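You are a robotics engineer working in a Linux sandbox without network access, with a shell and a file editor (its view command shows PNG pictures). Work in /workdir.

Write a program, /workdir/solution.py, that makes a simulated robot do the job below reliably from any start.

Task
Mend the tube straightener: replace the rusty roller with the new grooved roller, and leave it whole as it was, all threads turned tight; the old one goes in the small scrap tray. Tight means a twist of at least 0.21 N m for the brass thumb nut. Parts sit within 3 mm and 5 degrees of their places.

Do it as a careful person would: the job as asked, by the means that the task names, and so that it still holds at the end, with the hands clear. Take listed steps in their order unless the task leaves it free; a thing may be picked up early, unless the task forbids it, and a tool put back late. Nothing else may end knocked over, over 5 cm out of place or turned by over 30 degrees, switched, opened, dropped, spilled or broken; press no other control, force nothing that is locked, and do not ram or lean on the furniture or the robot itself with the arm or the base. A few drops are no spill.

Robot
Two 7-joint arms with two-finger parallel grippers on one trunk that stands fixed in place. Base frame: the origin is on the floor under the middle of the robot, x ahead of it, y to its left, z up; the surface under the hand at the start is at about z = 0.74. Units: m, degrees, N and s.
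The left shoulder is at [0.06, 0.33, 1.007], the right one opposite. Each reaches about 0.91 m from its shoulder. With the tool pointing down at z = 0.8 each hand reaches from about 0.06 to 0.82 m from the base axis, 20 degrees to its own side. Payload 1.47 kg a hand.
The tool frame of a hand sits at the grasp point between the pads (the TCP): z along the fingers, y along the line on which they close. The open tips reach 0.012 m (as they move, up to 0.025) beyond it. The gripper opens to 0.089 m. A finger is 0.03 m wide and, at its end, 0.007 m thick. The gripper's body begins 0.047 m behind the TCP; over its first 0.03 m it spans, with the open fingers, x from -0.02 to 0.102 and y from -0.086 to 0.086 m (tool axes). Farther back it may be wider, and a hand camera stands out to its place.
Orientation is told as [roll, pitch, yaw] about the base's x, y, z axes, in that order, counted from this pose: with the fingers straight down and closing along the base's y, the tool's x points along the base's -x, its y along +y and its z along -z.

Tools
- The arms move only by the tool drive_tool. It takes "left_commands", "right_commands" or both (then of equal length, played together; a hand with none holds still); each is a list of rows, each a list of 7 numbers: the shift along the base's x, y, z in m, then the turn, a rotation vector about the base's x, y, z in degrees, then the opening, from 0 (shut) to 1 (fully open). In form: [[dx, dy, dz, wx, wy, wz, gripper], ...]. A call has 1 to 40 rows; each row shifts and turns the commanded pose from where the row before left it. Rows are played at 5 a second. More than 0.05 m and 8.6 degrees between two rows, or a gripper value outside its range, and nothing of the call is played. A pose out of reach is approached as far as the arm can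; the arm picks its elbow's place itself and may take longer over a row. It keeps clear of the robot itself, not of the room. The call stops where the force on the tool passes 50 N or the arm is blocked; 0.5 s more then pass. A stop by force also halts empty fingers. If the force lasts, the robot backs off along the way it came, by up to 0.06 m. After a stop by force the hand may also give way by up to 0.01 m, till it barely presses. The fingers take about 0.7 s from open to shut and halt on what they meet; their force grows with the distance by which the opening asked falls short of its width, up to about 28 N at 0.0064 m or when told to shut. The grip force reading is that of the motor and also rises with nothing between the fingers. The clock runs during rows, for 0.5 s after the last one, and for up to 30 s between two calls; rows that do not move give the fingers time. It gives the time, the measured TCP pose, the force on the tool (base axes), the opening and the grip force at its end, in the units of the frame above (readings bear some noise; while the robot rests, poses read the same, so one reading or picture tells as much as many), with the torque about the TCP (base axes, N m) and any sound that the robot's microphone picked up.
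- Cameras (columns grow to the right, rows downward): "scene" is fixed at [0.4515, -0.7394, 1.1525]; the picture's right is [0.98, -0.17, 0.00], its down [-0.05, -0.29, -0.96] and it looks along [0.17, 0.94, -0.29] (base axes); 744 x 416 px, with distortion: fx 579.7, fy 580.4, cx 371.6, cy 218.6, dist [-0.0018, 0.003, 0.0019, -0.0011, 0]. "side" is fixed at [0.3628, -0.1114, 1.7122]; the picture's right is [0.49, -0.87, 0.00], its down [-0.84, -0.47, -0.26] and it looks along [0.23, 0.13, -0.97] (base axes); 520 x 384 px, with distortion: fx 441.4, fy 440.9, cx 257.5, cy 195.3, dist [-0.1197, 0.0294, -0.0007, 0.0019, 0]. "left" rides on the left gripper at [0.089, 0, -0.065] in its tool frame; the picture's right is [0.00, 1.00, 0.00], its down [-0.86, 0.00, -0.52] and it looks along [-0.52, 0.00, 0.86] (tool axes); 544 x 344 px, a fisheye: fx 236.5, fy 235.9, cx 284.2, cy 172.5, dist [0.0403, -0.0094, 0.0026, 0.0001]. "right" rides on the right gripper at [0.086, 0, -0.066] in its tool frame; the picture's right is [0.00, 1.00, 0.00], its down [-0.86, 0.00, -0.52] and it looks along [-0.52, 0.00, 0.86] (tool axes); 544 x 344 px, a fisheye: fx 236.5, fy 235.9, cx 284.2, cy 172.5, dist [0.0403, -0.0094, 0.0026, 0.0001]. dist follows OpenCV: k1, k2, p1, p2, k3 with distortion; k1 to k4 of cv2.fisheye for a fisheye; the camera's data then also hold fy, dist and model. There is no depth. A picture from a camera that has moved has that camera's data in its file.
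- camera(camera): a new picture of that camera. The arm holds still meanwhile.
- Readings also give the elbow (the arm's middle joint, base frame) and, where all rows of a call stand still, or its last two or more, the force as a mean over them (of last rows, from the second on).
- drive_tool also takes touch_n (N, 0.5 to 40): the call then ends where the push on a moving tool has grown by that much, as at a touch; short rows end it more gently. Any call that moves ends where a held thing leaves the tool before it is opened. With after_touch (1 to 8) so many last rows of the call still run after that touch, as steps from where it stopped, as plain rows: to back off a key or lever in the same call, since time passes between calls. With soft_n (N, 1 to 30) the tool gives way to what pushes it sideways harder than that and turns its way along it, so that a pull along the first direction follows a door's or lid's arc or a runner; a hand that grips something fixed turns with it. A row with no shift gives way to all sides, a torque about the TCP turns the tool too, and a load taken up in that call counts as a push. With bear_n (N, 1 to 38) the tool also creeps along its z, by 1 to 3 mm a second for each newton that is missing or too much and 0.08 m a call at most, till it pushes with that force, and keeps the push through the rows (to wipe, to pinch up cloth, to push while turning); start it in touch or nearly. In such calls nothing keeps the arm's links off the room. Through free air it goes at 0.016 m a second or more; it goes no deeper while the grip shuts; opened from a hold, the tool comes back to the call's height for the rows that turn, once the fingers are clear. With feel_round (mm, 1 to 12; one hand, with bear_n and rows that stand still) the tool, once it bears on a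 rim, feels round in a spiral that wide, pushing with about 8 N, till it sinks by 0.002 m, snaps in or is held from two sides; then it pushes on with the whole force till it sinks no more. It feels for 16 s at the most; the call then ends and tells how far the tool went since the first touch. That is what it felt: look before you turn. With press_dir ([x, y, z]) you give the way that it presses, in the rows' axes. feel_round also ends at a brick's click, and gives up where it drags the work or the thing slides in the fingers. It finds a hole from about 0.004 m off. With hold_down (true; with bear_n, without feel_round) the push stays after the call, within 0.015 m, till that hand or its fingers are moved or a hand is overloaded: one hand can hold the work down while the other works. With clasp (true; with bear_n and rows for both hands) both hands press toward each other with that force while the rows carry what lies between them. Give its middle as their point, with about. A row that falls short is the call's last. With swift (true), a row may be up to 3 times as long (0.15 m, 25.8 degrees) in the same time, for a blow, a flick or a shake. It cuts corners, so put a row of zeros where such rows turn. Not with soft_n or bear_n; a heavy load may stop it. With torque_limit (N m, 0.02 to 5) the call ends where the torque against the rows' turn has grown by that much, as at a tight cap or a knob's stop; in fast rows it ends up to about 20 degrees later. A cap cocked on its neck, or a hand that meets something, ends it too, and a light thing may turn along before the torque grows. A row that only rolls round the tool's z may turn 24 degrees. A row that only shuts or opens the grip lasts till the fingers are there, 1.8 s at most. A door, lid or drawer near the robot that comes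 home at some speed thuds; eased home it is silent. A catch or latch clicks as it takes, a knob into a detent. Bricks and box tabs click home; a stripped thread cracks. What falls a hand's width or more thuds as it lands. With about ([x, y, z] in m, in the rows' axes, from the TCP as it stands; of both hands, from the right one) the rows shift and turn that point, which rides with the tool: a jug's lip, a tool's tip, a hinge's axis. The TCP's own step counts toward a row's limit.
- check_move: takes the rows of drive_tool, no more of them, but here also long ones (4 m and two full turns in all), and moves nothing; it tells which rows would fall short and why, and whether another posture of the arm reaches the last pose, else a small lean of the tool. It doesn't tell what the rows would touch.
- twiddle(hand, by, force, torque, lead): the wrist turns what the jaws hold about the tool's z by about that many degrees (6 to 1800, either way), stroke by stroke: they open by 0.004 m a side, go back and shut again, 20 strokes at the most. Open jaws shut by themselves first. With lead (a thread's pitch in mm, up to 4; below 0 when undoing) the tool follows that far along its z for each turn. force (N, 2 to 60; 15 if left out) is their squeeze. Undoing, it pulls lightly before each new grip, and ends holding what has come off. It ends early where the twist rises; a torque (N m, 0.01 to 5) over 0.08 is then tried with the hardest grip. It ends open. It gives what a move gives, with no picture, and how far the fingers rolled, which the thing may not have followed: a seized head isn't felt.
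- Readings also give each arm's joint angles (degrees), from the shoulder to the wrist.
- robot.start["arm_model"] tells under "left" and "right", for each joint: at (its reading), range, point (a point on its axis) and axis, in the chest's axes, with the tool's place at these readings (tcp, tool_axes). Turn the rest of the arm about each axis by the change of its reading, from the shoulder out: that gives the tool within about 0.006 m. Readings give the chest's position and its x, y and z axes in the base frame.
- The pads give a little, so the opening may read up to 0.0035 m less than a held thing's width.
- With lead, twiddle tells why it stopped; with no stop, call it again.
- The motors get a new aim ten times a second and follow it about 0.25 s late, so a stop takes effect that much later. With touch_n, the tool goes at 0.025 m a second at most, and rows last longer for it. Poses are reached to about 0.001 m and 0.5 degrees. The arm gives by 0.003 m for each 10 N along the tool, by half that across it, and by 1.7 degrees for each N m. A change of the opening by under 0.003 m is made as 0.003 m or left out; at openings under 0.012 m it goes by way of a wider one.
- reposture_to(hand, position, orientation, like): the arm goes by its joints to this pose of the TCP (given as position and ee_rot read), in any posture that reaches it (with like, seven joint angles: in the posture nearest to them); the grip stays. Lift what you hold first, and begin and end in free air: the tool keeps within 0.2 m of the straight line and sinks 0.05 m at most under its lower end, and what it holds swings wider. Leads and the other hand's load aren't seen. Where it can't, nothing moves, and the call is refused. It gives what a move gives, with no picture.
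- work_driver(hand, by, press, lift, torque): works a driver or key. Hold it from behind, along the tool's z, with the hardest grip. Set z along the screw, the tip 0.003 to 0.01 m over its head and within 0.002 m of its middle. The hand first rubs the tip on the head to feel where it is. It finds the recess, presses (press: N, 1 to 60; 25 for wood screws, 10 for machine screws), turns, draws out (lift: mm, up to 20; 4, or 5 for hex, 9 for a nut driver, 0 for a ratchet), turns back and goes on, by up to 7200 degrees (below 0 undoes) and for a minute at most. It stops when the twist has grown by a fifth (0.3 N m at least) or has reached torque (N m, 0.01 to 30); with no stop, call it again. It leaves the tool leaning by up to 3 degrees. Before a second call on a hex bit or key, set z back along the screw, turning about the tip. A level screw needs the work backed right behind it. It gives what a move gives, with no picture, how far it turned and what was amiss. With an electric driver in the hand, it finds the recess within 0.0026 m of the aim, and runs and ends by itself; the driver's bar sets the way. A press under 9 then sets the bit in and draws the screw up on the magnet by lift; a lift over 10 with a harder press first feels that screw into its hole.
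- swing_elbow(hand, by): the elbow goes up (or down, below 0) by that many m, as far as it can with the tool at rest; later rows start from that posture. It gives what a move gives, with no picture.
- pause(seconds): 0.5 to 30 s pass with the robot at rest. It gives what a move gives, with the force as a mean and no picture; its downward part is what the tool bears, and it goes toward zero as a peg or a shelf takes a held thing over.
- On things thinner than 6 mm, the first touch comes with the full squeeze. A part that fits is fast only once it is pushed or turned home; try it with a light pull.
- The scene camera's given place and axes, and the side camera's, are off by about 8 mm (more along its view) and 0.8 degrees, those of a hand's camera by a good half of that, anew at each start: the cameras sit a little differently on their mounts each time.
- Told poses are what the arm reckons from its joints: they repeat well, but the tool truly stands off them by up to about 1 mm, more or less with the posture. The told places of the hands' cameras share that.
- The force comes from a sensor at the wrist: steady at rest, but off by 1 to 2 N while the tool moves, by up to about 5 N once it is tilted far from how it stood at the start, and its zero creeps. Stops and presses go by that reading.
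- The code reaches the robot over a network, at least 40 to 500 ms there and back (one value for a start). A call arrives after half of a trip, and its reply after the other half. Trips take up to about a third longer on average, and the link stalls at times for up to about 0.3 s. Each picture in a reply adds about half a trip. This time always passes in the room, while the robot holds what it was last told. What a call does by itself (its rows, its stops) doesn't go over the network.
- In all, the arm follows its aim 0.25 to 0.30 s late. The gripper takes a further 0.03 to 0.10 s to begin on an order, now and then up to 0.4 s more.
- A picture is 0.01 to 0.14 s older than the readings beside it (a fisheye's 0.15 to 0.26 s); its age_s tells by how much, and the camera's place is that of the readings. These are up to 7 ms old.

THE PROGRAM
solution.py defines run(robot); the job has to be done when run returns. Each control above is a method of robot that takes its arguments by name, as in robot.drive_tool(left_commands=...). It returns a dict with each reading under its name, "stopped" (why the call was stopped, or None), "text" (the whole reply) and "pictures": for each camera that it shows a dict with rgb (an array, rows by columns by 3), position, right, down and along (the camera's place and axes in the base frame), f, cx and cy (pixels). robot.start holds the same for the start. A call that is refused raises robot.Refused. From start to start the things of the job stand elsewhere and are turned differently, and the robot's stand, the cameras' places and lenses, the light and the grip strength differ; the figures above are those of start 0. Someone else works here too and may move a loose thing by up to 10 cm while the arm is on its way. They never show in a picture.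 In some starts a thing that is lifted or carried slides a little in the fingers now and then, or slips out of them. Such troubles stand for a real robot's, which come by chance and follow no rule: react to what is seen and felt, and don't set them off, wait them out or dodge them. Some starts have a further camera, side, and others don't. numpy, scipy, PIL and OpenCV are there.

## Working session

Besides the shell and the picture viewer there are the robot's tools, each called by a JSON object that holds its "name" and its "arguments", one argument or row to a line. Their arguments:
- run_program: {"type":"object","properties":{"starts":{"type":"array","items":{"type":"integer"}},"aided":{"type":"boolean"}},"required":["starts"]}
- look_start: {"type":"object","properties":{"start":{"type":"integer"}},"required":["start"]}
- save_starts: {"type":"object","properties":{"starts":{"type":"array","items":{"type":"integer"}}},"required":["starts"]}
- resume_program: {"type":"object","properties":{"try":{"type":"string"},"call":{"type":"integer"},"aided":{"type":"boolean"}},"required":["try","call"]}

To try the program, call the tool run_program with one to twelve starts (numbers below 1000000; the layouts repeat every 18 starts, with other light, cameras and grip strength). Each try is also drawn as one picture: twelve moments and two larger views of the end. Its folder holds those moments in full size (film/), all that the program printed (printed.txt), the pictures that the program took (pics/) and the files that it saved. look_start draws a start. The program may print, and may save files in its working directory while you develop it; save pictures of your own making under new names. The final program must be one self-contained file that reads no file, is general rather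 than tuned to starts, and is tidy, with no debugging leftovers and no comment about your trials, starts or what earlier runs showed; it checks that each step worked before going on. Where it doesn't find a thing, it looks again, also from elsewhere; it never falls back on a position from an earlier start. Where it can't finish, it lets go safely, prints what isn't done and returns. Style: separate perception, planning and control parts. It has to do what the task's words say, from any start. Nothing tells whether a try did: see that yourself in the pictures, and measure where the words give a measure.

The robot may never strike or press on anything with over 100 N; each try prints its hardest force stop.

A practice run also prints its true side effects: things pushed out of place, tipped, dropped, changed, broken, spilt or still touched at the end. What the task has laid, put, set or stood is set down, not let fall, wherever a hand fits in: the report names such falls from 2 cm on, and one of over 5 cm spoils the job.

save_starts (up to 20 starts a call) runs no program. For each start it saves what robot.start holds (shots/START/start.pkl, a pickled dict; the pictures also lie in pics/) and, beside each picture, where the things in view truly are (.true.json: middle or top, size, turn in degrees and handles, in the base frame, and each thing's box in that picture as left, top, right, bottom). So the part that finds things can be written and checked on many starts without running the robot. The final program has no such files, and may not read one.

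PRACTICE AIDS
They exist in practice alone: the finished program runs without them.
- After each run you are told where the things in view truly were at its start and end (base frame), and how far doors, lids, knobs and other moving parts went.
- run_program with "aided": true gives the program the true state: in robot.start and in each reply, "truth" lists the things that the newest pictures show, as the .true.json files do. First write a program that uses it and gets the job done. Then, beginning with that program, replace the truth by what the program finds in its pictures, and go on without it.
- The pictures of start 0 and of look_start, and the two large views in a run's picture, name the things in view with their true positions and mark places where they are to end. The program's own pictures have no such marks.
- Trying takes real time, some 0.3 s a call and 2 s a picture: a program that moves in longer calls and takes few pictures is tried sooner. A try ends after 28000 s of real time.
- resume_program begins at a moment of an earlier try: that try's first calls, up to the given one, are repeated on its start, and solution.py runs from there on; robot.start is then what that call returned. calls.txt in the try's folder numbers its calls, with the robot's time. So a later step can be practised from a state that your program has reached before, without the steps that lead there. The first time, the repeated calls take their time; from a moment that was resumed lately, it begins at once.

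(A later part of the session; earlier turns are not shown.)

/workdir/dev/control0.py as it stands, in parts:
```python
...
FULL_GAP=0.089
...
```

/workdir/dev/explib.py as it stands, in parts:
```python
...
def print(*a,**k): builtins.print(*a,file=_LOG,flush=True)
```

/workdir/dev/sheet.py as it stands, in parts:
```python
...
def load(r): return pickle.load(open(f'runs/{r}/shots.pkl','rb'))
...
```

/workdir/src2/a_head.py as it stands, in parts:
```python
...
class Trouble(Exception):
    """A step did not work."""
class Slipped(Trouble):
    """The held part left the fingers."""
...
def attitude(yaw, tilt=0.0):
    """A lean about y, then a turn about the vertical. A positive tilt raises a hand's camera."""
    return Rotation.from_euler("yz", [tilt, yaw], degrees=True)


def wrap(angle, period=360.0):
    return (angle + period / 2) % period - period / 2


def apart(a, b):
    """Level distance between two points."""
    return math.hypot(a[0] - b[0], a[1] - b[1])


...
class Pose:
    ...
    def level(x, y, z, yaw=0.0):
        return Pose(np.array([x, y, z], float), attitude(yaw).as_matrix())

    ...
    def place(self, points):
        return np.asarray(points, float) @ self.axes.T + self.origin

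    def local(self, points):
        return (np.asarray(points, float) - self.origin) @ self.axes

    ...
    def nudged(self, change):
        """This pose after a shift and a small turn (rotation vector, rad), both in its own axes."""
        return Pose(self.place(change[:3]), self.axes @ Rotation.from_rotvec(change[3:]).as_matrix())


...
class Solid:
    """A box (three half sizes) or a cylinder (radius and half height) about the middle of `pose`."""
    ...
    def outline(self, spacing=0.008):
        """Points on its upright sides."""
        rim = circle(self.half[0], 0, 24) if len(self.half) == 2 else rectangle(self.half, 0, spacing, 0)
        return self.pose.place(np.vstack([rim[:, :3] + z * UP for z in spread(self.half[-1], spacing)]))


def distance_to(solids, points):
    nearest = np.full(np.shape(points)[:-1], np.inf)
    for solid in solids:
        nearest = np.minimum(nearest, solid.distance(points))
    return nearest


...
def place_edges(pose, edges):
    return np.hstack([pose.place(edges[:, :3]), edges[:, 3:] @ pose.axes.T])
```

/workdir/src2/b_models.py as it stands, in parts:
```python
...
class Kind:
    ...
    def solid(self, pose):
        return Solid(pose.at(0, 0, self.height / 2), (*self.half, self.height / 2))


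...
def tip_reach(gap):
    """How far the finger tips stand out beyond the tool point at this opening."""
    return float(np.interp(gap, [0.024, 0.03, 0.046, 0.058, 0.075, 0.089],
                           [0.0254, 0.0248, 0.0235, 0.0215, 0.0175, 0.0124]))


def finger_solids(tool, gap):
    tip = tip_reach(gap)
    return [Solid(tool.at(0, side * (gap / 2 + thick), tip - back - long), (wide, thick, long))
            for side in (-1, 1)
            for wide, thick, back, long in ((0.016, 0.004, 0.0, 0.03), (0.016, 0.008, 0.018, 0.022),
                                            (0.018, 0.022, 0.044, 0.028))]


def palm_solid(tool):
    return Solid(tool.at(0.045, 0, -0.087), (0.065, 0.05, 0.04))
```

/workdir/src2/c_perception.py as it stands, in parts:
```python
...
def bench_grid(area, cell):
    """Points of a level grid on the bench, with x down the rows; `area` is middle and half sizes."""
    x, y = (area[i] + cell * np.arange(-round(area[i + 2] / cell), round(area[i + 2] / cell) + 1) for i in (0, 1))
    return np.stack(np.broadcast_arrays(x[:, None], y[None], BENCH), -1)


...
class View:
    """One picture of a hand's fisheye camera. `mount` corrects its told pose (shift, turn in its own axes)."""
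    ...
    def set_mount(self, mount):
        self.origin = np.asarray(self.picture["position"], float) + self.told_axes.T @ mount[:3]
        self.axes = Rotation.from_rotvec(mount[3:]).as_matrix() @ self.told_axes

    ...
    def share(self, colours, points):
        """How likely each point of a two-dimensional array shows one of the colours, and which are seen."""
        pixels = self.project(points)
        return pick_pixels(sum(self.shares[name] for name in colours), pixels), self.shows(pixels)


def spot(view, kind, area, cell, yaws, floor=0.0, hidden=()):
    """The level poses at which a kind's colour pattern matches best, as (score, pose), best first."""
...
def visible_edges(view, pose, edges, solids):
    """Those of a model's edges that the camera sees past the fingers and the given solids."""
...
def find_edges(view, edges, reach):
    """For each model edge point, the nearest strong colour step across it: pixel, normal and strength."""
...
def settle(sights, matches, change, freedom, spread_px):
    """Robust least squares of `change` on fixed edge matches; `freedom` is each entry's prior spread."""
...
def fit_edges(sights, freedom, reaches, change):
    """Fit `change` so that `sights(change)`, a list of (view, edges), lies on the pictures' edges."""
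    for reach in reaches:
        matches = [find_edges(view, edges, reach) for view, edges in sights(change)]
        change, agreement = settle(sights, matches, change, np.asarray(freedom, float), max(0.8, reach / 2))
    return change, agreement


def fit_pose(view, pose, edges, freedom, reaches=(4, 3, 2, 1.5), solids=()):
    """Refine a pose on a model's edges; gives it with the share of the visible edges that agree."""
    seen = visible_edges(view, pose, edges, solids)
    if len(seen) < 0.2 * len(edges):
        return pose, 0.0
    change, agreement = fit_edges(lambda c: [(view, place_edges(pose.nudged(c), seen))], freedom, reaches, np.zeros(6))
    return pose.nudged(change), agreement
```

```bash
cd /workdir; df -h . | tail -1; ls runs/010_start5 runs/010_start5/pics | head -30; grep -E "pull|nut up|break|touch|feel|down|tw |other" runs/010_start5/log.txt | cut -c1-330 | head -60; head -c 1500 runs/010_start5/calls.txt
```

```text
/dev/vda        252G  1.8G   80G   3% /
runs/010_start5:
calls.txt
film
film.png
log.txt
pics
printed.txt
shots.pkl
solution.py

runs/010_start5/pics:
000_left.json
000_left.png
000_right.json
000_right.png
000_scene.json
000_scene.png
000_side.json
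000_side.png
006_left.json
006_left.png
009_left.json
009_left.png
013_left.json
013_left.png
017_left.json
017_left.png
024_right.json
024_right.png
027_right.json
break right t 58.7 p [0.613, -0.0456, 0.8332] e [-0.1, 0.0, 161.0] F [-0.3, 0.4, 0.5] M [0.27, 0.0, -0.07] gap 0.0301 gf 28.0 q7 20.7 | right : [160.0, -220.0]
break right t 59.8 p [0.6129, -0.0456, 0.8332] e [-0.1, 0.1, 162.0] F [-0.7, 1.0, 0.6] M [-0.27, 0.11, -0.04] gap 0.0301 gf 27.7 q7 19.7 | right : [160.0, -220.0]
break right t 60.9 p [0.6129, -0.0457, 0.8332] e [-0.2, 0.1, 163.0] F [1.2, 0.4, 0.1] M [0.07, -0.01, 0.07] gap 0.0301 gf 28.3 q7 18.8 | right : [160.0, -210.0]
break right t 62.0 p [0.6129, -0.0457, 0.8332] e [-0.2, 0.1, 164.0] F [-0.5, -0.7, 0.2] M [0.2, -0.05, -0.05] gap 0.0301 gf 27.6 q7 17.8 | right : [160.0, -210.0]
pull 10 right t 155.1 p [0.6139, -0.0458, 0.8401] e [0.0, -0.3, -19.9] F [4.1, 0.7, -1.7] M [-0.11, -0.11, -0.01] gap 0.0301 gf 28.0 q7 -145.9 | right : [340.0, -40.0]
nut up right t 159.4 p [0.613, -0.0455, 0.869] e [0.2, 0.1, -19.8] F [-0.2, 0.3, -0.1] M [-0.03, -0.04, 0.01] gap 0.0 gf 16.2 q7 -145.3 | right : [340.0, -40.0] | stopped in row 6 (right hand): the held thing left the tool; the commanded pose is now the measured one
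nut touch right t 170.7 p [0.5136, -0.1347, 0.7644] e [0.0, 0.0, -90.1] F [-0.1, 0.4, 0.4] M [-0.02, -0.01, 0.01] gap 0.0 gf 15.9 q7 -89.7 | right : [280.0, -150.0] | stopped in row 9 (right hand): the force on the tool changed by as much as was asked; the commanded pose now lies on the row's line, as far along as the tool got
break left t 190.7 p [0.6137, 0.098, 0.8332] e [-0.1, -0.3, 20.8] F [0.0, 0.2, 0.3] M [-0.16, -0.1, -0.07] gap 0.0301 gf 27.9 q7 -110.8 | left : [70.0, -290.0]
break left t 191.8 p [0.6137, 0.098, 0.8332] e [-0.1, -0.3, 21.8] F [-0.1, -2.3, -0.1] M [0.01, -0.07, -0.03] gap 0.0301 gf 27.7 q7 -109.9 | left : [70.0, -290.0]
break left t 192.9 p [0.6137, 0.0981, 0.8332] e [-0.2, -0.2, 23.1] F [-0.6, -2.0, 0.2] M [0.05, -0.1, -0.06] gap 0.0301 gf 27.9 q7 -108.7 | left : [70.0, -290.0]
break left t 193.9 p [0.6137, 0.0981, 0.8331] e [-0.2, -0.2, 24.2] F [-0.7, -1.2, 0.2] M [0.1, -0.05, -0.02] gap 0.0301 gf 28.0 q7 -107.7 | left : [70.0, -290.0]
pull 10 left t 289.1 p [0.615, 0.0984, 0.8407] e [0.2, 0.0, -159.5] F [6.6, -1.3, -1.5] M [-0.05, -0.16, 0.0] gap 0.0295 gf 27.4 q7 67.3 | left : [250.0, -110.0]
nut up left t 293.2 p [0.6134, 0.0979, 0.8699] e [0.1, -0.3, -159.8] F [-0.3, -0.1, 0.2] M [-0.01, -0.04, 0.0] gap 0.0 gf 21.3 q7 65.4 | left : [250.0, -120.0] | stopped in row 6 (left hand): the held thing left the tool; the commanded pose is now the measured one
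nut touch left t 305.1 p [0.5127, 0.1857, 0.7648] e [0.2, 0.1, 90.1] F [0.0, 0.2, 0.5] M [-0.04, -0.02, -0.01] gap 0.0 gf 21.1 q7 -30.7 | left : [150.0, -230.0] | stopped in row 8 (left hand): the force on the tool changed by as much as was asked; the commanded pose now lies on the row's line, as far along as the tool got
bar touch left t 330.9 p [0.5131, 0.0267, 0.7651] e [0.3, 0.0, 89.9] F [-0.2, 0.6, 0.7] M [-0.1, -0.03, 0.0] gap 0.0 gf 22.8 q7 -19.4 | left : [160.0, -200.0] | stops so far: 1, the hardest at 50 N | stopped in row 7 (left hand): the force on the tool changed by as much as was asked; the commanded pose now lies on the row's line
rusty touch left t 363.2 p [0.6927, 0.2995, 0.7687] e [0.4, 0.3, -0.3] F [-0.3, 0.1, 0.6] M [-0.03, -0.07, -0.01] gap 0.0 gf 21.9 q7 -145.3 | left : [30.0, -340.0] | stops so far: 3, the hardest at 62 N | stopped in row 7 (left hand): the force on the tool changed by as much as was asked; the commanded pose now lies on the row's
new down right t 405.8 p [0.6134, 0.0266, 0.8312] e [0.1, 0.1, 0.1] F [0.1, 0.6, -2.0] M [-0.05, -0.02, 0.01] gap 0.0459 gf 27.8 q7 -119.3 | right : [290.0, -50.0] | stops so far: 3, the hardest at 62 N | stopped in row 6 (right hand): the force on the tool changed by as much as was asked; the commanded pose now lies on the row'
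new feel right t 423.4 p [0.6135, 0.0235, 0.8302] e [0.2, -0.5, -0.9] F [1.1, 1.2, 5.2] M [-0.16, -0.02, 0.03] gap 0.0459 gf 27.9 q7 -117.8 | right : [290.0, -50.0] | the right tool went since the first touch: [0.0002, -0.0036, -0.0008] | stops so far: 3, the hardest at 62 N
new down right t 424.9 p [0.6123, 0.0238, 0.8305] e [-0.3, -0.3, -0.3] F [-0.7, 0.1, -1.4] M [-0.02, -0.05, 0.02] gap 0.0459 gf 28.0 q7 -118.3 | right : [290.0, -50.0] | stops so far: 3, the hardest at 62 N | stopped in row 3 (right hand): the force on the tool changed by as much as was asked; the commanded pose now lies on the 
new feel right t 442.4 p [0.6122, 0.0278, 0.8293] e [0.0, -0.2, -0.6] F [1.6, 2.3, 3.8] M [0.2, -0.09, -0.01] gap 0.0459 gf 27.3 q7 -118.1 | right : [290.0, -50.0] | the right tool went since the first touch: [-0.0007, 0.0036, -0.001] | stops so far: 3, the hardest at 62 N
new down right t 443.9 p [0.6115, 0.0271, 0.8294] e [0.0, -0.2, -0.2] F [-0.3, 0.7, -1.2] M [0.06, -0.01, 0.0] gap 0.0459 gf 28.0 q7 -118.4 | right : [290.0, -50.0] | stops so far: 3, the hardest at 62 N | stopped in row 3 (right hand): the force on the tool changed by as much as was asked; the commanded pose now lies on the row
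new feel right t 453.6 p [0.6168, 0.0188, 0.8295] e [0.0, -0.4, 0.0] F [1.9, 2.1, 5.2] M [0.03, -0.06, -0.01] gap 0.0459 gf 27.8 q7 -119.2 | right : [290.0, -50.0] | the right tool went since the first touch: [0.005, -0.0075, 0.0001] | stops so far: 3, the hardest at 62 N
new down right t 455.3 p [0.6164, 0.0179, 0.8294] e [0.0, -0.3, 0.0] F [-0.2, 0.9, -1.9] M [-0.05, -0.02, 0.01] gap 0.0459 gf 28.1 q7 -119.3 | right : [290.0, -50.0] | stops so far: 3, the hardest at 62 N | stopped in row 4 (right hand): the force on the tool changed by as much as was asked; the commanded pose now lies on the ro
bar down left t 499.4 p [0.6136, 0.026, 0.8222] e [0.0, 0.1, 90.0] F [-0.8, 0.6, -1.6] M [-0.08, -0.09, 0.01] gap 0.0459 gf 25.2 q7 -36.6 | left : [140.0, -210.0] | stops so far: 5, the hardest at 64 N | stopped in row 16 (left hand): the force on the tool changed by as much as was asked; the commanded pose now lies on the row's
nut down right t 542.9 p [0.6139, -0.0455, 0.7981] e [-0.1, 0.2, -89.8] F [3.2, 2.1, -4.2] M [-0.09, -0.11, 0.01] gap 0.0459 gf 27.7 q7 -31.2 | right : [210.0, -140.0] | stops so far: 9, the hardest at 64 N | stopped in row 4 (right hand): the force on the tool changed by as much as was asked; the commanded pose now lies on the 
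tw right t 577.8 p [0.6169, -0.0436, 0.8313] e [1.5, -0.2, -63.9] F [-0.7, -0.2, 1.5] M [-0.03, -0.04, 0.01] gap 0.0887 gf 0.2 q7 -56.5 | stops so far: 9, the hardest at 64 N | stopped: the force on the tool changed by as much as was asked; the commanded pose is now the measured one | fingers rolled: 30.0 | strokes: 1
nut down left t 618.2 p [0.6142, 0.0983, 0.7962] e [0.2, 0.6, 90.1] F [4.4, -2.1, -4.5] M [-0.14, -0.13, 0.02] gap 0.0459 gf 27.4 q7 -38.2 | left : [140.0, -220.0] | stops so far: 13, the hardest at 73 N | stopped in row 3 (left hand): the force on the tool changed by as much as was asked; the commanded pose now lies on the row'
tw left t 655.2 p [0.6165, 0.1198, 0.7821] e [-0.4, 0.8, 80.8] F [-0.9, 0.9, 0.6] M [-0.07, -0.08, 0.0] gap 0.0887 gf 0.0 q7 -45.3 | stops so far: 13, the hardest at 73 N | stopped: the force on the tool changed by as much as was asked; the commanded pose is now the measured one | fingers rolled: 10.0 | strokes: 1
other right t 673.1 p [0.6625, -0.0101, 0.8336] e [-0.1, 0.2, -90.7] F [0.1, 0.5, 0.1] M [-0.11, -0.09, 0.14] gap 0.0301 gf 27.4 q7 -76.1 | right : [260.0, -110.0] | stops so far: 13, the hardest at 73 N
other right t 674.2 p [0.6625, -0.0101, 0.8336] e [-0.1, 0.2, -91.5] F [-1.0, -0.1, 0.8] M [-0.09, 0.0, 0.14] gap 0.0301 gf 27.7 q7 -75.2 | right : [260.0, -110.0] | stops so far: 13, the hardest at 73 N
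other right t 675.3 p [0.6625, -0.0101, 0.8336] e [-0.1, 0.2, -92.6] F [0.7, 0.3, 0.1] M [0.03, -0.07, 0.11] gap 0.0301 gf 28.1 q7 -74.2 | right : [260.0, -110.0] | stops so far: 13, the hardest at 73 N
other right t 676.5 p [0.6625, -0.0101, 0.8336] e [-0.1, 0.2, -93.4] F [1.0, 0.6, 0.1] M [0.0, -0.08, 0.11] gap 0.0301 gf 27.7 q7 -73.4 | right : [250.0, -110.0] | stops so far: 13, the hardest at 73 N
other right t 677.6 p [0.6624, -0.0101, 0.8336] e [-0.1, 0.2, -94.7] F [-0.3, 0.2, 0.3] M [-0.05, 0.08, 0.23] gap 0.0301 gf 27.9 q7 -72.2 | right : [250.0, -110.0] | stops so far: 13, the hardest at 73 N
other right t 678.6 p [0.6624, -0.0101, 0.8336] e [-0.1, 0.2, -95.5] F [-2.6, 0.1, 1.5] M [-0.11, -0.17, 0.23] gap 0.0301 gf 28.3 q7 -71.5 | right : [250.0, -110.0] | stops so far: 13, the hardest at 73 N
other left t 694.4 p [0.6629, 0.0625, 0.8338] e [-0.2, 0.0, 89.2] F [5.3, -2.1, -0.2] M [-0.07, -0.15, 0.11] gap 0.0295 gf 28.2 q7 -41.4 | left : [130.0, -220.0] | stops so far: 13, the hardest at 73 N
other left t 695.6 p [0.6629, 0.0625, 0.8338] e [-0.1, 0.0, 88.4] F [5.4, -0.8, -0.2] M [-0.05, -0.07, 0.16] gap 0.0295 gf 27.9 q7 -42.1 | left : [130.0, -220.0] | stops so far: 13, the hardest at 73 N
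other left t 696.8 p [0.6629, 0.0626, 0.8337] e [-0.2, -0.1, 87.7] F [2.6, 0.2, -0.1] M [-0.01, -0.1, 0.24] gap 0.0295 gf 28.2 q7 -42.8 | left : [130.0, -220.0] | stops so far: 13, the hardest at 73 N
other left t 697.9 p [0.663, 0.0625, 0.8337] e [0.0, -0.2, 86.7] F [2.4, 0.3, -0.3] M [-0.02, -0.16, 0.25] gap 0.0291 gf 28.6 q7 -44.0 | left : [130.0, -220.0] | stops so far: 13, the hardest at 73 N
other left t 698.9 p [0.6631, 0.0628, 0.8336] e [-0.3, -0.2, 85.5] F [5.0, -0.5, 0.0] M [-0.05, -0.16, 0.26] gap 0.0291 gf 27.8 q7 -44.8 | left : [130.0, -220.0] | stops so far: 13, the hardest at 73 N
other left t 700.0 p [0.6632, 0.0627, 0.8336] e [-0.1, -0.3, 85.0] F [2.2, 0.6, -0.3] M [-0.04, -0.22, 0.27] gap 0.0291 gf 27.7 q7 -45.4 | left : [130.0, -220.0] | stops so far: 13, the hardest at 73 N
1 0.9 s drive_tool
2 3.4 s drive_tool
3 6.5 s drive_tool
4 7.8 s pause
5 8.1 s camera
6 9.8 s drive_tool
7 11.1 s pause
8 11.5 s camera
9 14.7 s drive_tool
10 16.0 s pause
11 16.4 s camera
12 20.4 s drive_tool
13 21.7 s pause
14 22.0 s camera
15 23.7 s drive_tool
16 29.9 s drive_tool
17 33.9 s drive_tool
18 35.2 s pause
19 35.5 s camera
20 37.3 s drive_tool
21 38.6 s pause
22 39.0 s camera
23 42.3 s drive_tool
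24 43.6 s pause
25 43.9 s camera
26 47.2 s drive_tool
27 48.5 s pause
28 48.9 s camera
29 51.0 s drive_tool
30 52.4 s pause
31 52.8 s camera
32 54.6 s drive_tool
33 55.8 s drive_tool
34 57.2 s pause
35 57.5 s camera
36 58.7 s drive_tool
37 59.8 s drive_tool
38 60.9 s drive_tool
39 62.0 s drive_tool
40 64.5 s drive_tool
41 65.8 s drive_tool
42 68.2 s drive_tool
43 69.3 s drive_tool
44 70.6 s drive_tool
45 73.2 s drive_tool
46 74.4 s drive_tool
47 76.9 s drive_tool
48 78.0 s drive_tool
49 79.5 s drive_tool
50 82.0 s drive_tool
51 83.3 s drive_tool
52 85.7 s drive_tool
53 86.8 s drive_tool
54 88.1 s drive_tool
55 90.6 s drive_tool
56 91.9 s drive_tool
57 94.4 s drive_tool
58 95.5 s drive_tool
59 97.0 s drive_tool
60 99.6 s drive_tool
61 101.3 s drive_tool
62 103.8 s drive_tool
63 104.9 s drive_tool
64 106.3 s drive_tool
65 108.8 s drive_tool
66 110.2 s drive_tool
67 112.7 s drive_tool
68 113.8 s drive_tool
69 115.7 s drive_tool
70 118.1 s drive_tool
71 119.4 s drive_tool
72 121.9 s drive_tool
73 122.9 s drive_tool
74 124.2 s drive_tool
75 126.7 s drive_tool
76 128.0 s driv
```

```bash
cd /workdir; cat > src2/d_scene.py <<'E'


@dataclass(eq=False)
class Thing:
    """One part: on its `seat` (a point in the straightener's frame) if it has one, else loose at `pose`."""
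    kind: Kind
    seat: tuple = None
    pose: Pose = None
    disturbed: bool = False


class Scene:
    """What is believed about the straightener and the loose things, and how pictures update it."""

    def __init__(self):
        self.base = None
        self.rollers = [Thing(NEW_ROLLER, (*pin, ROLLER_SEAT)) for pin in LONG_ROW + SHORT_ROW]
        self.bars = [Thing(LONG_BAR, (LONG_ROW[0][0], 0.0, BAR_SEAT)), Thing(SHORT_BAR, (SHORT_ROW[0][0], 0.0, BAR_SEAT))]
        self.nuts = [Thing(NUT, (*stud, NUT_SEAT)) for stud in STUDS]
        self.spare, self.tray = Thing(NEW_ROLLER), Thing(TRAY)
        self.things = [*self.rollers, *self.bars, *self.nuts, self.spare, self.tray]

    def pose_of(self, thing):
        return self.base.at(*thing.seat) if thing.seat else thing.pose

    def part_solids(self, without=()):
        """The solids of all parts whose place is known; the tray counts with its four walls."""
        solids = [thing.kind.solid(self.pose_of(thing)) for thing in self.things
                  if self.pose_of(thing) and thing is not self.tray and thing not in without]
        solids += [Solid(self.base.at(*stud, STUD_TOP - 0.015), (0.004, 0.015)) for stud in STUDS]
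        if self.tray.pose and self.tray not in without:
            (x, y), z = TRAY.half, TRAY.height / 2
            for side in (-1, 1):
                solids += [Solid(self.tray.pose.at(side * (x - 0.002), 0, z), (0.002, y, z)),
                           Solid(self.tray.pose.at(0, side * (y - 0.002), z), (x, 0.002, z))]
        return solids

    def solids(self, without=()):
        plate = [BASE.solid(self.base.at(*BASE_MIDDLE, 0)), Solid(self.base.at(*BASE_MIDDLE, 0.008), (0.028, 0.137, 0.008))]
        return plate + self.part_solids(without)

    def base_edges(self):
        """Edges of the straightener and of those parts that still sit on it as they did."""
        return np.vstack([BASE.edges] + [thing.kind.edges + [*thing.seat, 0, 0, 0]
                                         for thing in self.things if thing.seat and not thing.disturbed])

    def spot_base(self, views):
        """Take the straightener's rough pose from the view that shows it best; tells whether one does."""
        score, pose = max((spot(view, BASE, WORK_AREA, 0.005, np.arange(0, 360, 6))[0] for view in views),
                          key=lambda match: match[0])
        if score > 0.45:
            self.base = pose
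        return score > 0.45

    def calibrate(self, views):
        """Fit a camera's mount and the straightener's pose together; gives the mount, or None."""
        edges, base, found = self.base_edges(), self.base, []
        for view in views:
            self.base = spot(view, BASE, (*base.origin[:2], 0.04, 0.04), 0.002, base.yaw + np.arange(-6, 7, 2))[0][1]
            seen = visible_edges(view, self.base, edges, self.part_solids())
            pose, agreement = fit_pose(view, self.base, edges, [0.005] * 3 + [0.015] * 3, (7, 5, 3, 2, 1.5),
                                       self.part_solids())
            if agreement > 0.55:
                found.append((view, seen, find_edges(view, place_edges(pose, seen), 1.5)))
        self.base = base
        if len(found) < 3:
            return None

        def sights(change):
            for view, _, _ in found:
                view.set_mount(change[:6])
            return [(view, place_edges(base.nudged(change[6:]), seen)) for view, seen, _ in found]

        freedom, change = np.array([0.006] * 3 + [0.012] * 3 + [0.02, 0.02, 0, 0, 0, 0.1]), np.zeros(12)
        for spread_px in (20, 2):
            change, _ = settle(sights, [matches for _, _, matches in found], change, freedom, spread_px)
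        change, agreement = fit_edges(sights, freedom, (2, 1.5), change)
        if agreement < 0.5:
            return None
        self.base = base.nudged(change[6:])
        return change[:6]

    def refit_base(self, view, held=()):
        """Refine the straightener's pose as this view shows it; tells whether that worked."""
        pose, agreement = fit_pose(view, self.base, self.base_edges(), [0.002, 0.002, 0.0005, 0, 0, 0.01],
                                   solids=self.part_solids() + list(held))
        if agreement > 0.45:
            self.base = Pose.level(*pose.origin[:2], BENCH, pose.yaw)
        return agreement > 0.45

    def find(self, thing, view, area, floor=0.0):
        """Where a loose thing stands within the area on a floor at this height, as (certainty, pose)."""
        kind = thing.kind
        others = self.solids(without=[thing])
        cell, yaws = (0.003, np.arange(0, kind.period, 4)) if kind.period else (0.0015, [0.0])
        best = (0.0, None)
        for score, pose in spot(view, kind, area, cell, yaws, floor, others):
            pose, agreement = fit_pose(view, pose, kind.edges, [0.004, 0.004, 0, 0, 0, 0.05 * bool(kind.period)],
                                       solids=others)
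            best = max(best, (score * agreement, pose), key=lambda match: match[0])
        return best

    def tint(self, view, kind, pose, solids):
        """How much of a part's visible top has its own colour; None if the top is hidden."""
        colours, points = kind.pattern[0]
        points = visible_edges(view, pose, points, solids)
        return float(view.share(colours, pose.place(points[None, :, :3]))[0].mean()) if len(points) > 4 else None

    def rusty_roller(self, views):
        """The roller on the straightener whose top is the most rust-coloured, or None."""
        def rust(roller):
            tints = [self.tint(view, RUSTY_ROLLER, self.pose_of(roller), self.part_solids([roller])) for view in views]
            return np.mean([tint for tint in tints if tint is not None] or [0.0])

        ranked = sorted(self.rollers, key=rust)
        return ranked[-1] if rust(ranked[-1]) > 2 * rust(ranked[-2]) else None
E
cat > src2/e_planning.py <<'E'


# ======================================================================================
# Planning
# ======================================================================================

TRAVEL = BENCH + 0.13        # tool height at which hands and what they hold clear the straightener
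TILTS = (0, 20, 30, 45)
WRIST_TURNS = np.arange(15, 286, 15)     # yaws that a wrist holds well, counted toward its own side


class Reach:
    """How far one arm reaches, from the robot's own model of it."""

    def __init__(self, start, side):
        model = start["arm_model"][side]
        shoulder, elbow, wrist = (np.array(model["point"][joint]) for joint in (1, 3, 5))
        offset = np.array(model["tool_axes"]) @ (model["tcp"] - wrist)
        self.shoulder = start["chest position"] + shoulder
        self.length = np.linalg.norm(elbow - shoulder) + np.linalg.norm(wrist - elbow) - 0.006
        self.wrist_back, self.wrist_aside = offset[2], math.hypot(*offset[:2])

    def spare(self, tool):
        """How much farther the arm could stretch with the tool at this pose."""
        x, y, z = tool.local(self.shoulder)
        return self.length - math.hypot(math.hypot(x, y) - self.wrist_aside, z + self.wrist_back)

    def limited(self, position, yaw, tilt):
        """The position, drawn level toward the shoulder until it is within reach."""
        position = np.array(position, float)
        inward = (self.shoulder - position) * [1, 1, 0] / apart(self.shoulder, position)
        for _ in range(4):
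            position += inward * max(0.0, -self.spare(tool_pose(position, yaw, tilt)))
        return position


def tool_pose(position, yaw, tilt=0.0):
    return Pose(np.array(position, float), attitude(yaw, tilt).as_matrix() @ TOOL_DOWN)


@dataclass
class Grip:
    """A hand's pose about a part, and the opening with which it comes and goes."""
    hand: object
    position: np.ndarray
    yaw: float
    tilt: float
    gap: float

    @property
    def tool(self):
        return tool_pose(self.position, self.yaw, self.tilt)

    @property
    def above(self):
        return np.array([*self.position[:2], TRAVEL])

    def in_reach(self):
        return all(self.hand.reach.spare(tool_pose(position, self.yaw, self.tilt)) > 0
                   for position in (self.position, self.above))


def grips_on(hand, kind, pose, tilts, gap):
    """All grips of one hand, within its reach, on a level part."""
    yaws = hand.sign * WRIST_TURNS
    if kind.period:
        yaws = [yaw for yaw in wrap(pose.yaw, 180) + np.arange(-270, 271, 180)
                if WRIST_TURNS[0] - 30 <= hand.sign * yaw <= WRIST_TURNS[-1] + 15]
    for tilt in tilts:
        lean = math.radians(tilt)
        height = kind.tips + tip_reach(kind.width) * math.cos(lean) + 0.015 * math.sin(lean)
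        for yaw in yaws:
            back = -0.012 * tool_pose(pose.origin, yaw, tilt).axes[:, 2] * [1, 1, 0]
            grip = Grip(hand, pose.origin + back + height * UP, float(yaw), tilt, gap)
            if grip.in_reach():
                yield grip


def unseen_ground(scene, pose):
    """A slope behind the work, which stands for whatever leans there, such as the instruction card."""
    foot = max(pose.origin[0] + 0.04, scene.base.place([*BASE_MIDDLE, 0])[0] + 0.09)
    return Solid(Pose(np.array([foot, pose.origin[1], BENCH]), attitude(0, 30).as_matrix()).at(0.2, 0, 0), (0.2, 1, 1))


def grip_cost(grip, obstacles):
    """Lower for a grip with room round it, an upright tool and little turning of the wrist."""
    hand = finger_solids(grip.tool, grip.gap) + [palm_solid(grip.tool)]
    room = distance_to(obstacles, np.vstack([solid.outline() for solid in hand])).min()
    cramped = 10 * max(0.0, 1 - room / 0.012) + 100 * (room < 0)
    return cramped + grip.tilt / 10 + abs(grip.hand.sign * grip.yaw - 90) / 300


def plan_pick(scene, hands, thing, serves):
    """The best grip on a thing; `serves(hand, tilt)` tells whether a grip would do for its goal too."""
    pose = scene.pose_of(thing)
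    obstacles = scene.solids(without=[thing]) + [unseen_ground(scene, pose)]
    options = []
    for hand in hands:
        for tilt in TILTS[:1] if thing.seat else TILTS:
            detour = 0 if serves(hand, tilt) else 20
            for play in (0.012,) if thing.seat else (0.024, 0.012):
                for grip in grips_on(hand, thing.kind, pose, [tilt], thing.kind.width + play):
                    stretch = 3 * max(0.0, 1 - hand.reach.spare(grip.tool) / 0.06)
                    options.append((grip_cost(grip, obstacles) + detour + stretch + (0.024 - play) * 100, grip))
    cost, grip = min(options, key=lambda option: option[0], default=(math.inf, None))
    if cost >= 100:
        raise Trouble(f"no hand can get at the {thing.kind.name}")
    return grip


def plan_place(scene, hand, thing, poses, tilt):
    """The best of some (cost, pose) places for what a hand holds, as (grip, pose); None if none will do."""
    best = (100.0, None)
    for cost, pose in sorted(poses, key=lambda place: place[0]):
        if cost >= best[0]:
            break
        obstacles = scene.solids(without=[thing]) + [unseen_ground(scene, pose)]
        for grip in grips_on(hand, thing.kind, pose, [tilt], thing.kind.width + 0.012):
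            best = min(best, (cost + grip_cost(grip, obstacles), (grip, pose)), key=lambda option: option[0])
    return best[1]


def parking_places(scene, hands, thing, taken):
    """Clear places on the bench by the straightener, as (cost, pose); `taken` are places to shun."""
    obstacles = scene.solids(without=[thing])
    middle = scene.base.place([*BASE_MIDDLE, 0])
    places = []
    for x, y, z in bench_grid((middle[0] - 0.05, middle[1], 0.08, 0.26), 0.02).reshape(-1, 3):
        pose = Pose.level(x, y, z, scene.base.yaw)
        room = distance_to(obstacles, thing.kind.solid(pose).outline(0.016)).min()
        if room > 0.025 and all(apart(pose.origin, other) > 0.08 for other in taken):
            beyond = sum(hand.reach.spare(tool_pose((x, y, TRAVEL), 0)) < 0.02 for hand in hands)
            places.append((10 * apart(pose.origin, middle) + 4 * max(0.0, 1 - room / 0.055) + 3 * beyond, pose))
    return places


def tray_places(scene):
    """Places on the tray's floor, as (cost, pose), the middle first."""
    return [(200 * math.hypot(x, y), scene.tray.pose.at(x, y, TRAY_FLOOR))
            for x in (-0.015, 0, 0.015) for y in (-0.03, 0, 0.03)]


def nearest_hand(hands, point):
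    return min(hands, key=lambda hand: apart(hand.reach.shoulder, point))


def view_from(hand, target, yaw, height):
    """A tool position within reach from which the hand's camera looks at a point of the bench."""
    aside = attitude(yaw).apply([0.089 - 0.35 * (height + 0.065 - BENCH), 0, 0])
    return hand.reach.limited([target[0] + aside[0], target[1] + aside[1], height], yaw, 0)
E
cat > src2/f_control.py <<'E'


# ======================================================================================
# Control
# ======================================================================================

class Hand:
    """One arm. Rows are steps from the commanded pose, which is never told, so `aim` keeps track of it."""

    def __init__(self, robot, side):
        self.robot, self.side, self.sign = robot, side, 1 if side == "left" else -1
        self.reach = Reach(robot.start, side)
        self.reply = robot.start
        self.mount = None
        self.opening = 1.0
        self.load, self.hold = None, None    # the held thing, and its pose in the tool frame
        self.resync()

    def reading(self, name):
        return self.reply[f"{self.side}_{name}"]

    @property
    def position(self):
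        return np.array(self.reading("position"))

    @property
    def rotation(self):
        return Rotation.from_euler("xyz", self.reading("ee_rot"), degrees=True)

    @property
    def tool(self):
        return Pose(self.position, self.rotation.as_matrix() @ TOOL_DOWN)

    @property
    def gap(self):
        return self.reading("finger_gap")

    def resync(self):
        """Take the measured pose for the commanded one."""
        self.aim, self.aim_rotation, self.doubt = self.position, self.rotation, 0.001 ** 2
        wrist = self.sign * (self.reading("joint angles")[6] + 145)
        self.yaw = wrist + wrap(self.tool.yaw - wrist)
        self.tilt = math.degrees(math.asin(self.tool.axes[2, 0]))

    def play(self, rows, **options):
        """Play rows of shift and turn; tells whether a touch ended them. Other stops are troubles."""
        for first in range(0, len(rows), 40):
            part = np.array(rows[first:first + 40], float)
            commands = {f"{self.side}_commands": [[*row, self.opening] for row in part.tolist()]}
            self.reply = self.robot.drive_tool(**commands, **options)
            stop = self.reply["stopped"] or ""
            if stop or "bear_n" in options or "out of reach" in self.reply["text"]:
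                self.resync()
                if "left the tool" in stop:
                    raise Slipped(f"the {self.side} hand lost what it held")
                if "as was asked" in stop or "bear_n" in options:
                    return True
                raise Trouble(f"the {self.side} hand was stopped: {stop or 'out of reach'}")
            for row in part:
                self.aim = self.aim + row[:3]
                self.aim_rotation = Rotation.from_rotvec(row[3:], degrees=True) * self.aim_rotation
        return False

    def move(self, position, yaw=None, tilt=None, step=0.025, **options):
        """Go straight to a pose; tells whether a touch ended the move."""
        yaw, tilt = self.yaw if yaw is None else yaw, self.tilt if tilt is None else tilt
        start, end = np.array([*self.aim, self.yaw, self.tilt]), np.array([*position, yaw, tilt])
        distance = np.linalg.norm((end - start)[:3])
        count = math.ceil(max(distance / step, (np.linalg.norm((end - start)[3:]) + 1) / 7.5))
        rows, last, last_rotation = [], self.aim, self.aim_rotation
        for waypoint in np.linspace(start, end, count + 1)[1:]:
            point, rotation = self.reach.limited(waypoint[:3], *waypoint[3:]), attitude(*waypoint[3:])
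            rows.append([*(point - last), *(rotation * last_rotation.inv()).as_rotvec(degrees=True)])
            last, last_rotation = point, rotation
        touched = self.play(rows, **options)
        if not touched:
            self.yaw, self.tilt = yaw, tilt
            if distance > 0.002 and not options:
                self.learn_aim()
        return touched

    def learn_aim(self):
        """After a move through free air, draw the believed aim toward the measured pose."""
        self.doubt += 0.00012 ** 2
        gain = self.doubt / (self.doubt + 0.00035 ** 2)
        self.aim, self.doubt = self.aim + gain * (self.position - self.aim), self.doubt * (1 - gain)
        error = (self.rotation * self.aim_rotation.inv()).as_rotvec()
        self.aim_rotation = Rotation.from_rotvec(0.3 * error) * self.aim_rotation

    def rise(self, height=TRAVEL):
        if self.aim[2] < height - 0.002:
            self.move([*self.aim[:2], height], step=0.01)

    def travel(self, position, yaw, tilt=0.0):
        """Go to a pose at or over the travel height, rising first."""
        self.rise()
        self.move(position, yaw, tilt)

    def lower(self, position, touch=5.0, step=0.005):
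        """Go down to a position with care; tells whether the hand touched something on the way."""
        return self.move(position, step=step, touch_n=touch)

    def grip(self, gap):
        self.opening = min(1.0, gap / FULL_GAP)
        self.play([np.zeros(6)])

    def roll(self, by):
        count = math.ceil(abs(by) / 22.5)
        self.play([[0, 0, 0, 0, 0, by / count]] * count)
        self.yaw += by

    def feel_in(self, push):
        """Bear down and feel round for the hole."""
        self.play([np.zeros(6)] * 10, bear_n=push, feel_round=3)

    def twiddle(self, by):
        """Turn a nut on, stroke by stroke; tells whether the twist rose to that of a tight nut."""
        self.reply = self.robot.twiddle(hand=self.side, by=by, force=15, lead=1000 * NUT_PITCH, torque=NUT_TWIST)
        self.resync()
        self.opening = self.gap / FULL_GAP
        return "rose to the torque" in (self.reply["stopped"] or "")

    def holds(self, kind):
        return abs(self.gap - kind.width) < 0.004

    def view_of(self, picture):
        return View(picture, np.zeros(6) if self.mount is None else self.mount, finger_solids(self.tool, self.gap))

    def look(self):
        self.reply = self.robot.pause(seconds=0.5)
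        return self.view_of(self.robot.camera(camera=self.side)["pictures"][self.side])

    def park(self):
        self.rise(TRAVEL + 0.05)
        self.opening = 1.0
        self.move(self.reach.shoulder + [0.27, 0.07 * self.sign, 0.02], 30 * self.sign, 0.0)
E
python - <<'E'
import pickle
s=pickle.load(open('/workdir/shots/3/start.pkl','rb')); print(list(s.keys())); print(s['chest position'], {k:v for k,v in s['pictures']['left'].items() if k!='rgb'})
E
```

```text
['stopped', 'text', 'time_s', 'left_position', 'left_ee_rot', 'left_contact_force', 'left_moment', 'left_finger_gap', 'left_grip_force', 'left_joint angles', 'left_elbow', 'right_position', 'right_ee_rot', 'right_contact_force', 'right_moment', 'right_finger_gap', 'right_grip_force', 'right_joint angles', 'right_elbow', 'chest position', 'chest axes', 'pictures', 'arm_model']
[0.0, 0.0, 1.0068] {'position': array([0.3384, 0.1825, 1.1301]), 'right': array([2.e-04, 1.e+00, 2.e-03]), 'down': array([ 0.855 , -0.0012,  0.5188]), 'along': array([ 0.5188,  0.0016, -0.855 ]), 'f': 236.5, 'cx': 284.2, 'cy': 172.5, 'fy': 235.9, 'dist': array([ 0.0403, -0.0094,  0.0026,  0.0001]), 'model': 'fisheye', 'age_s': 0.21}
```

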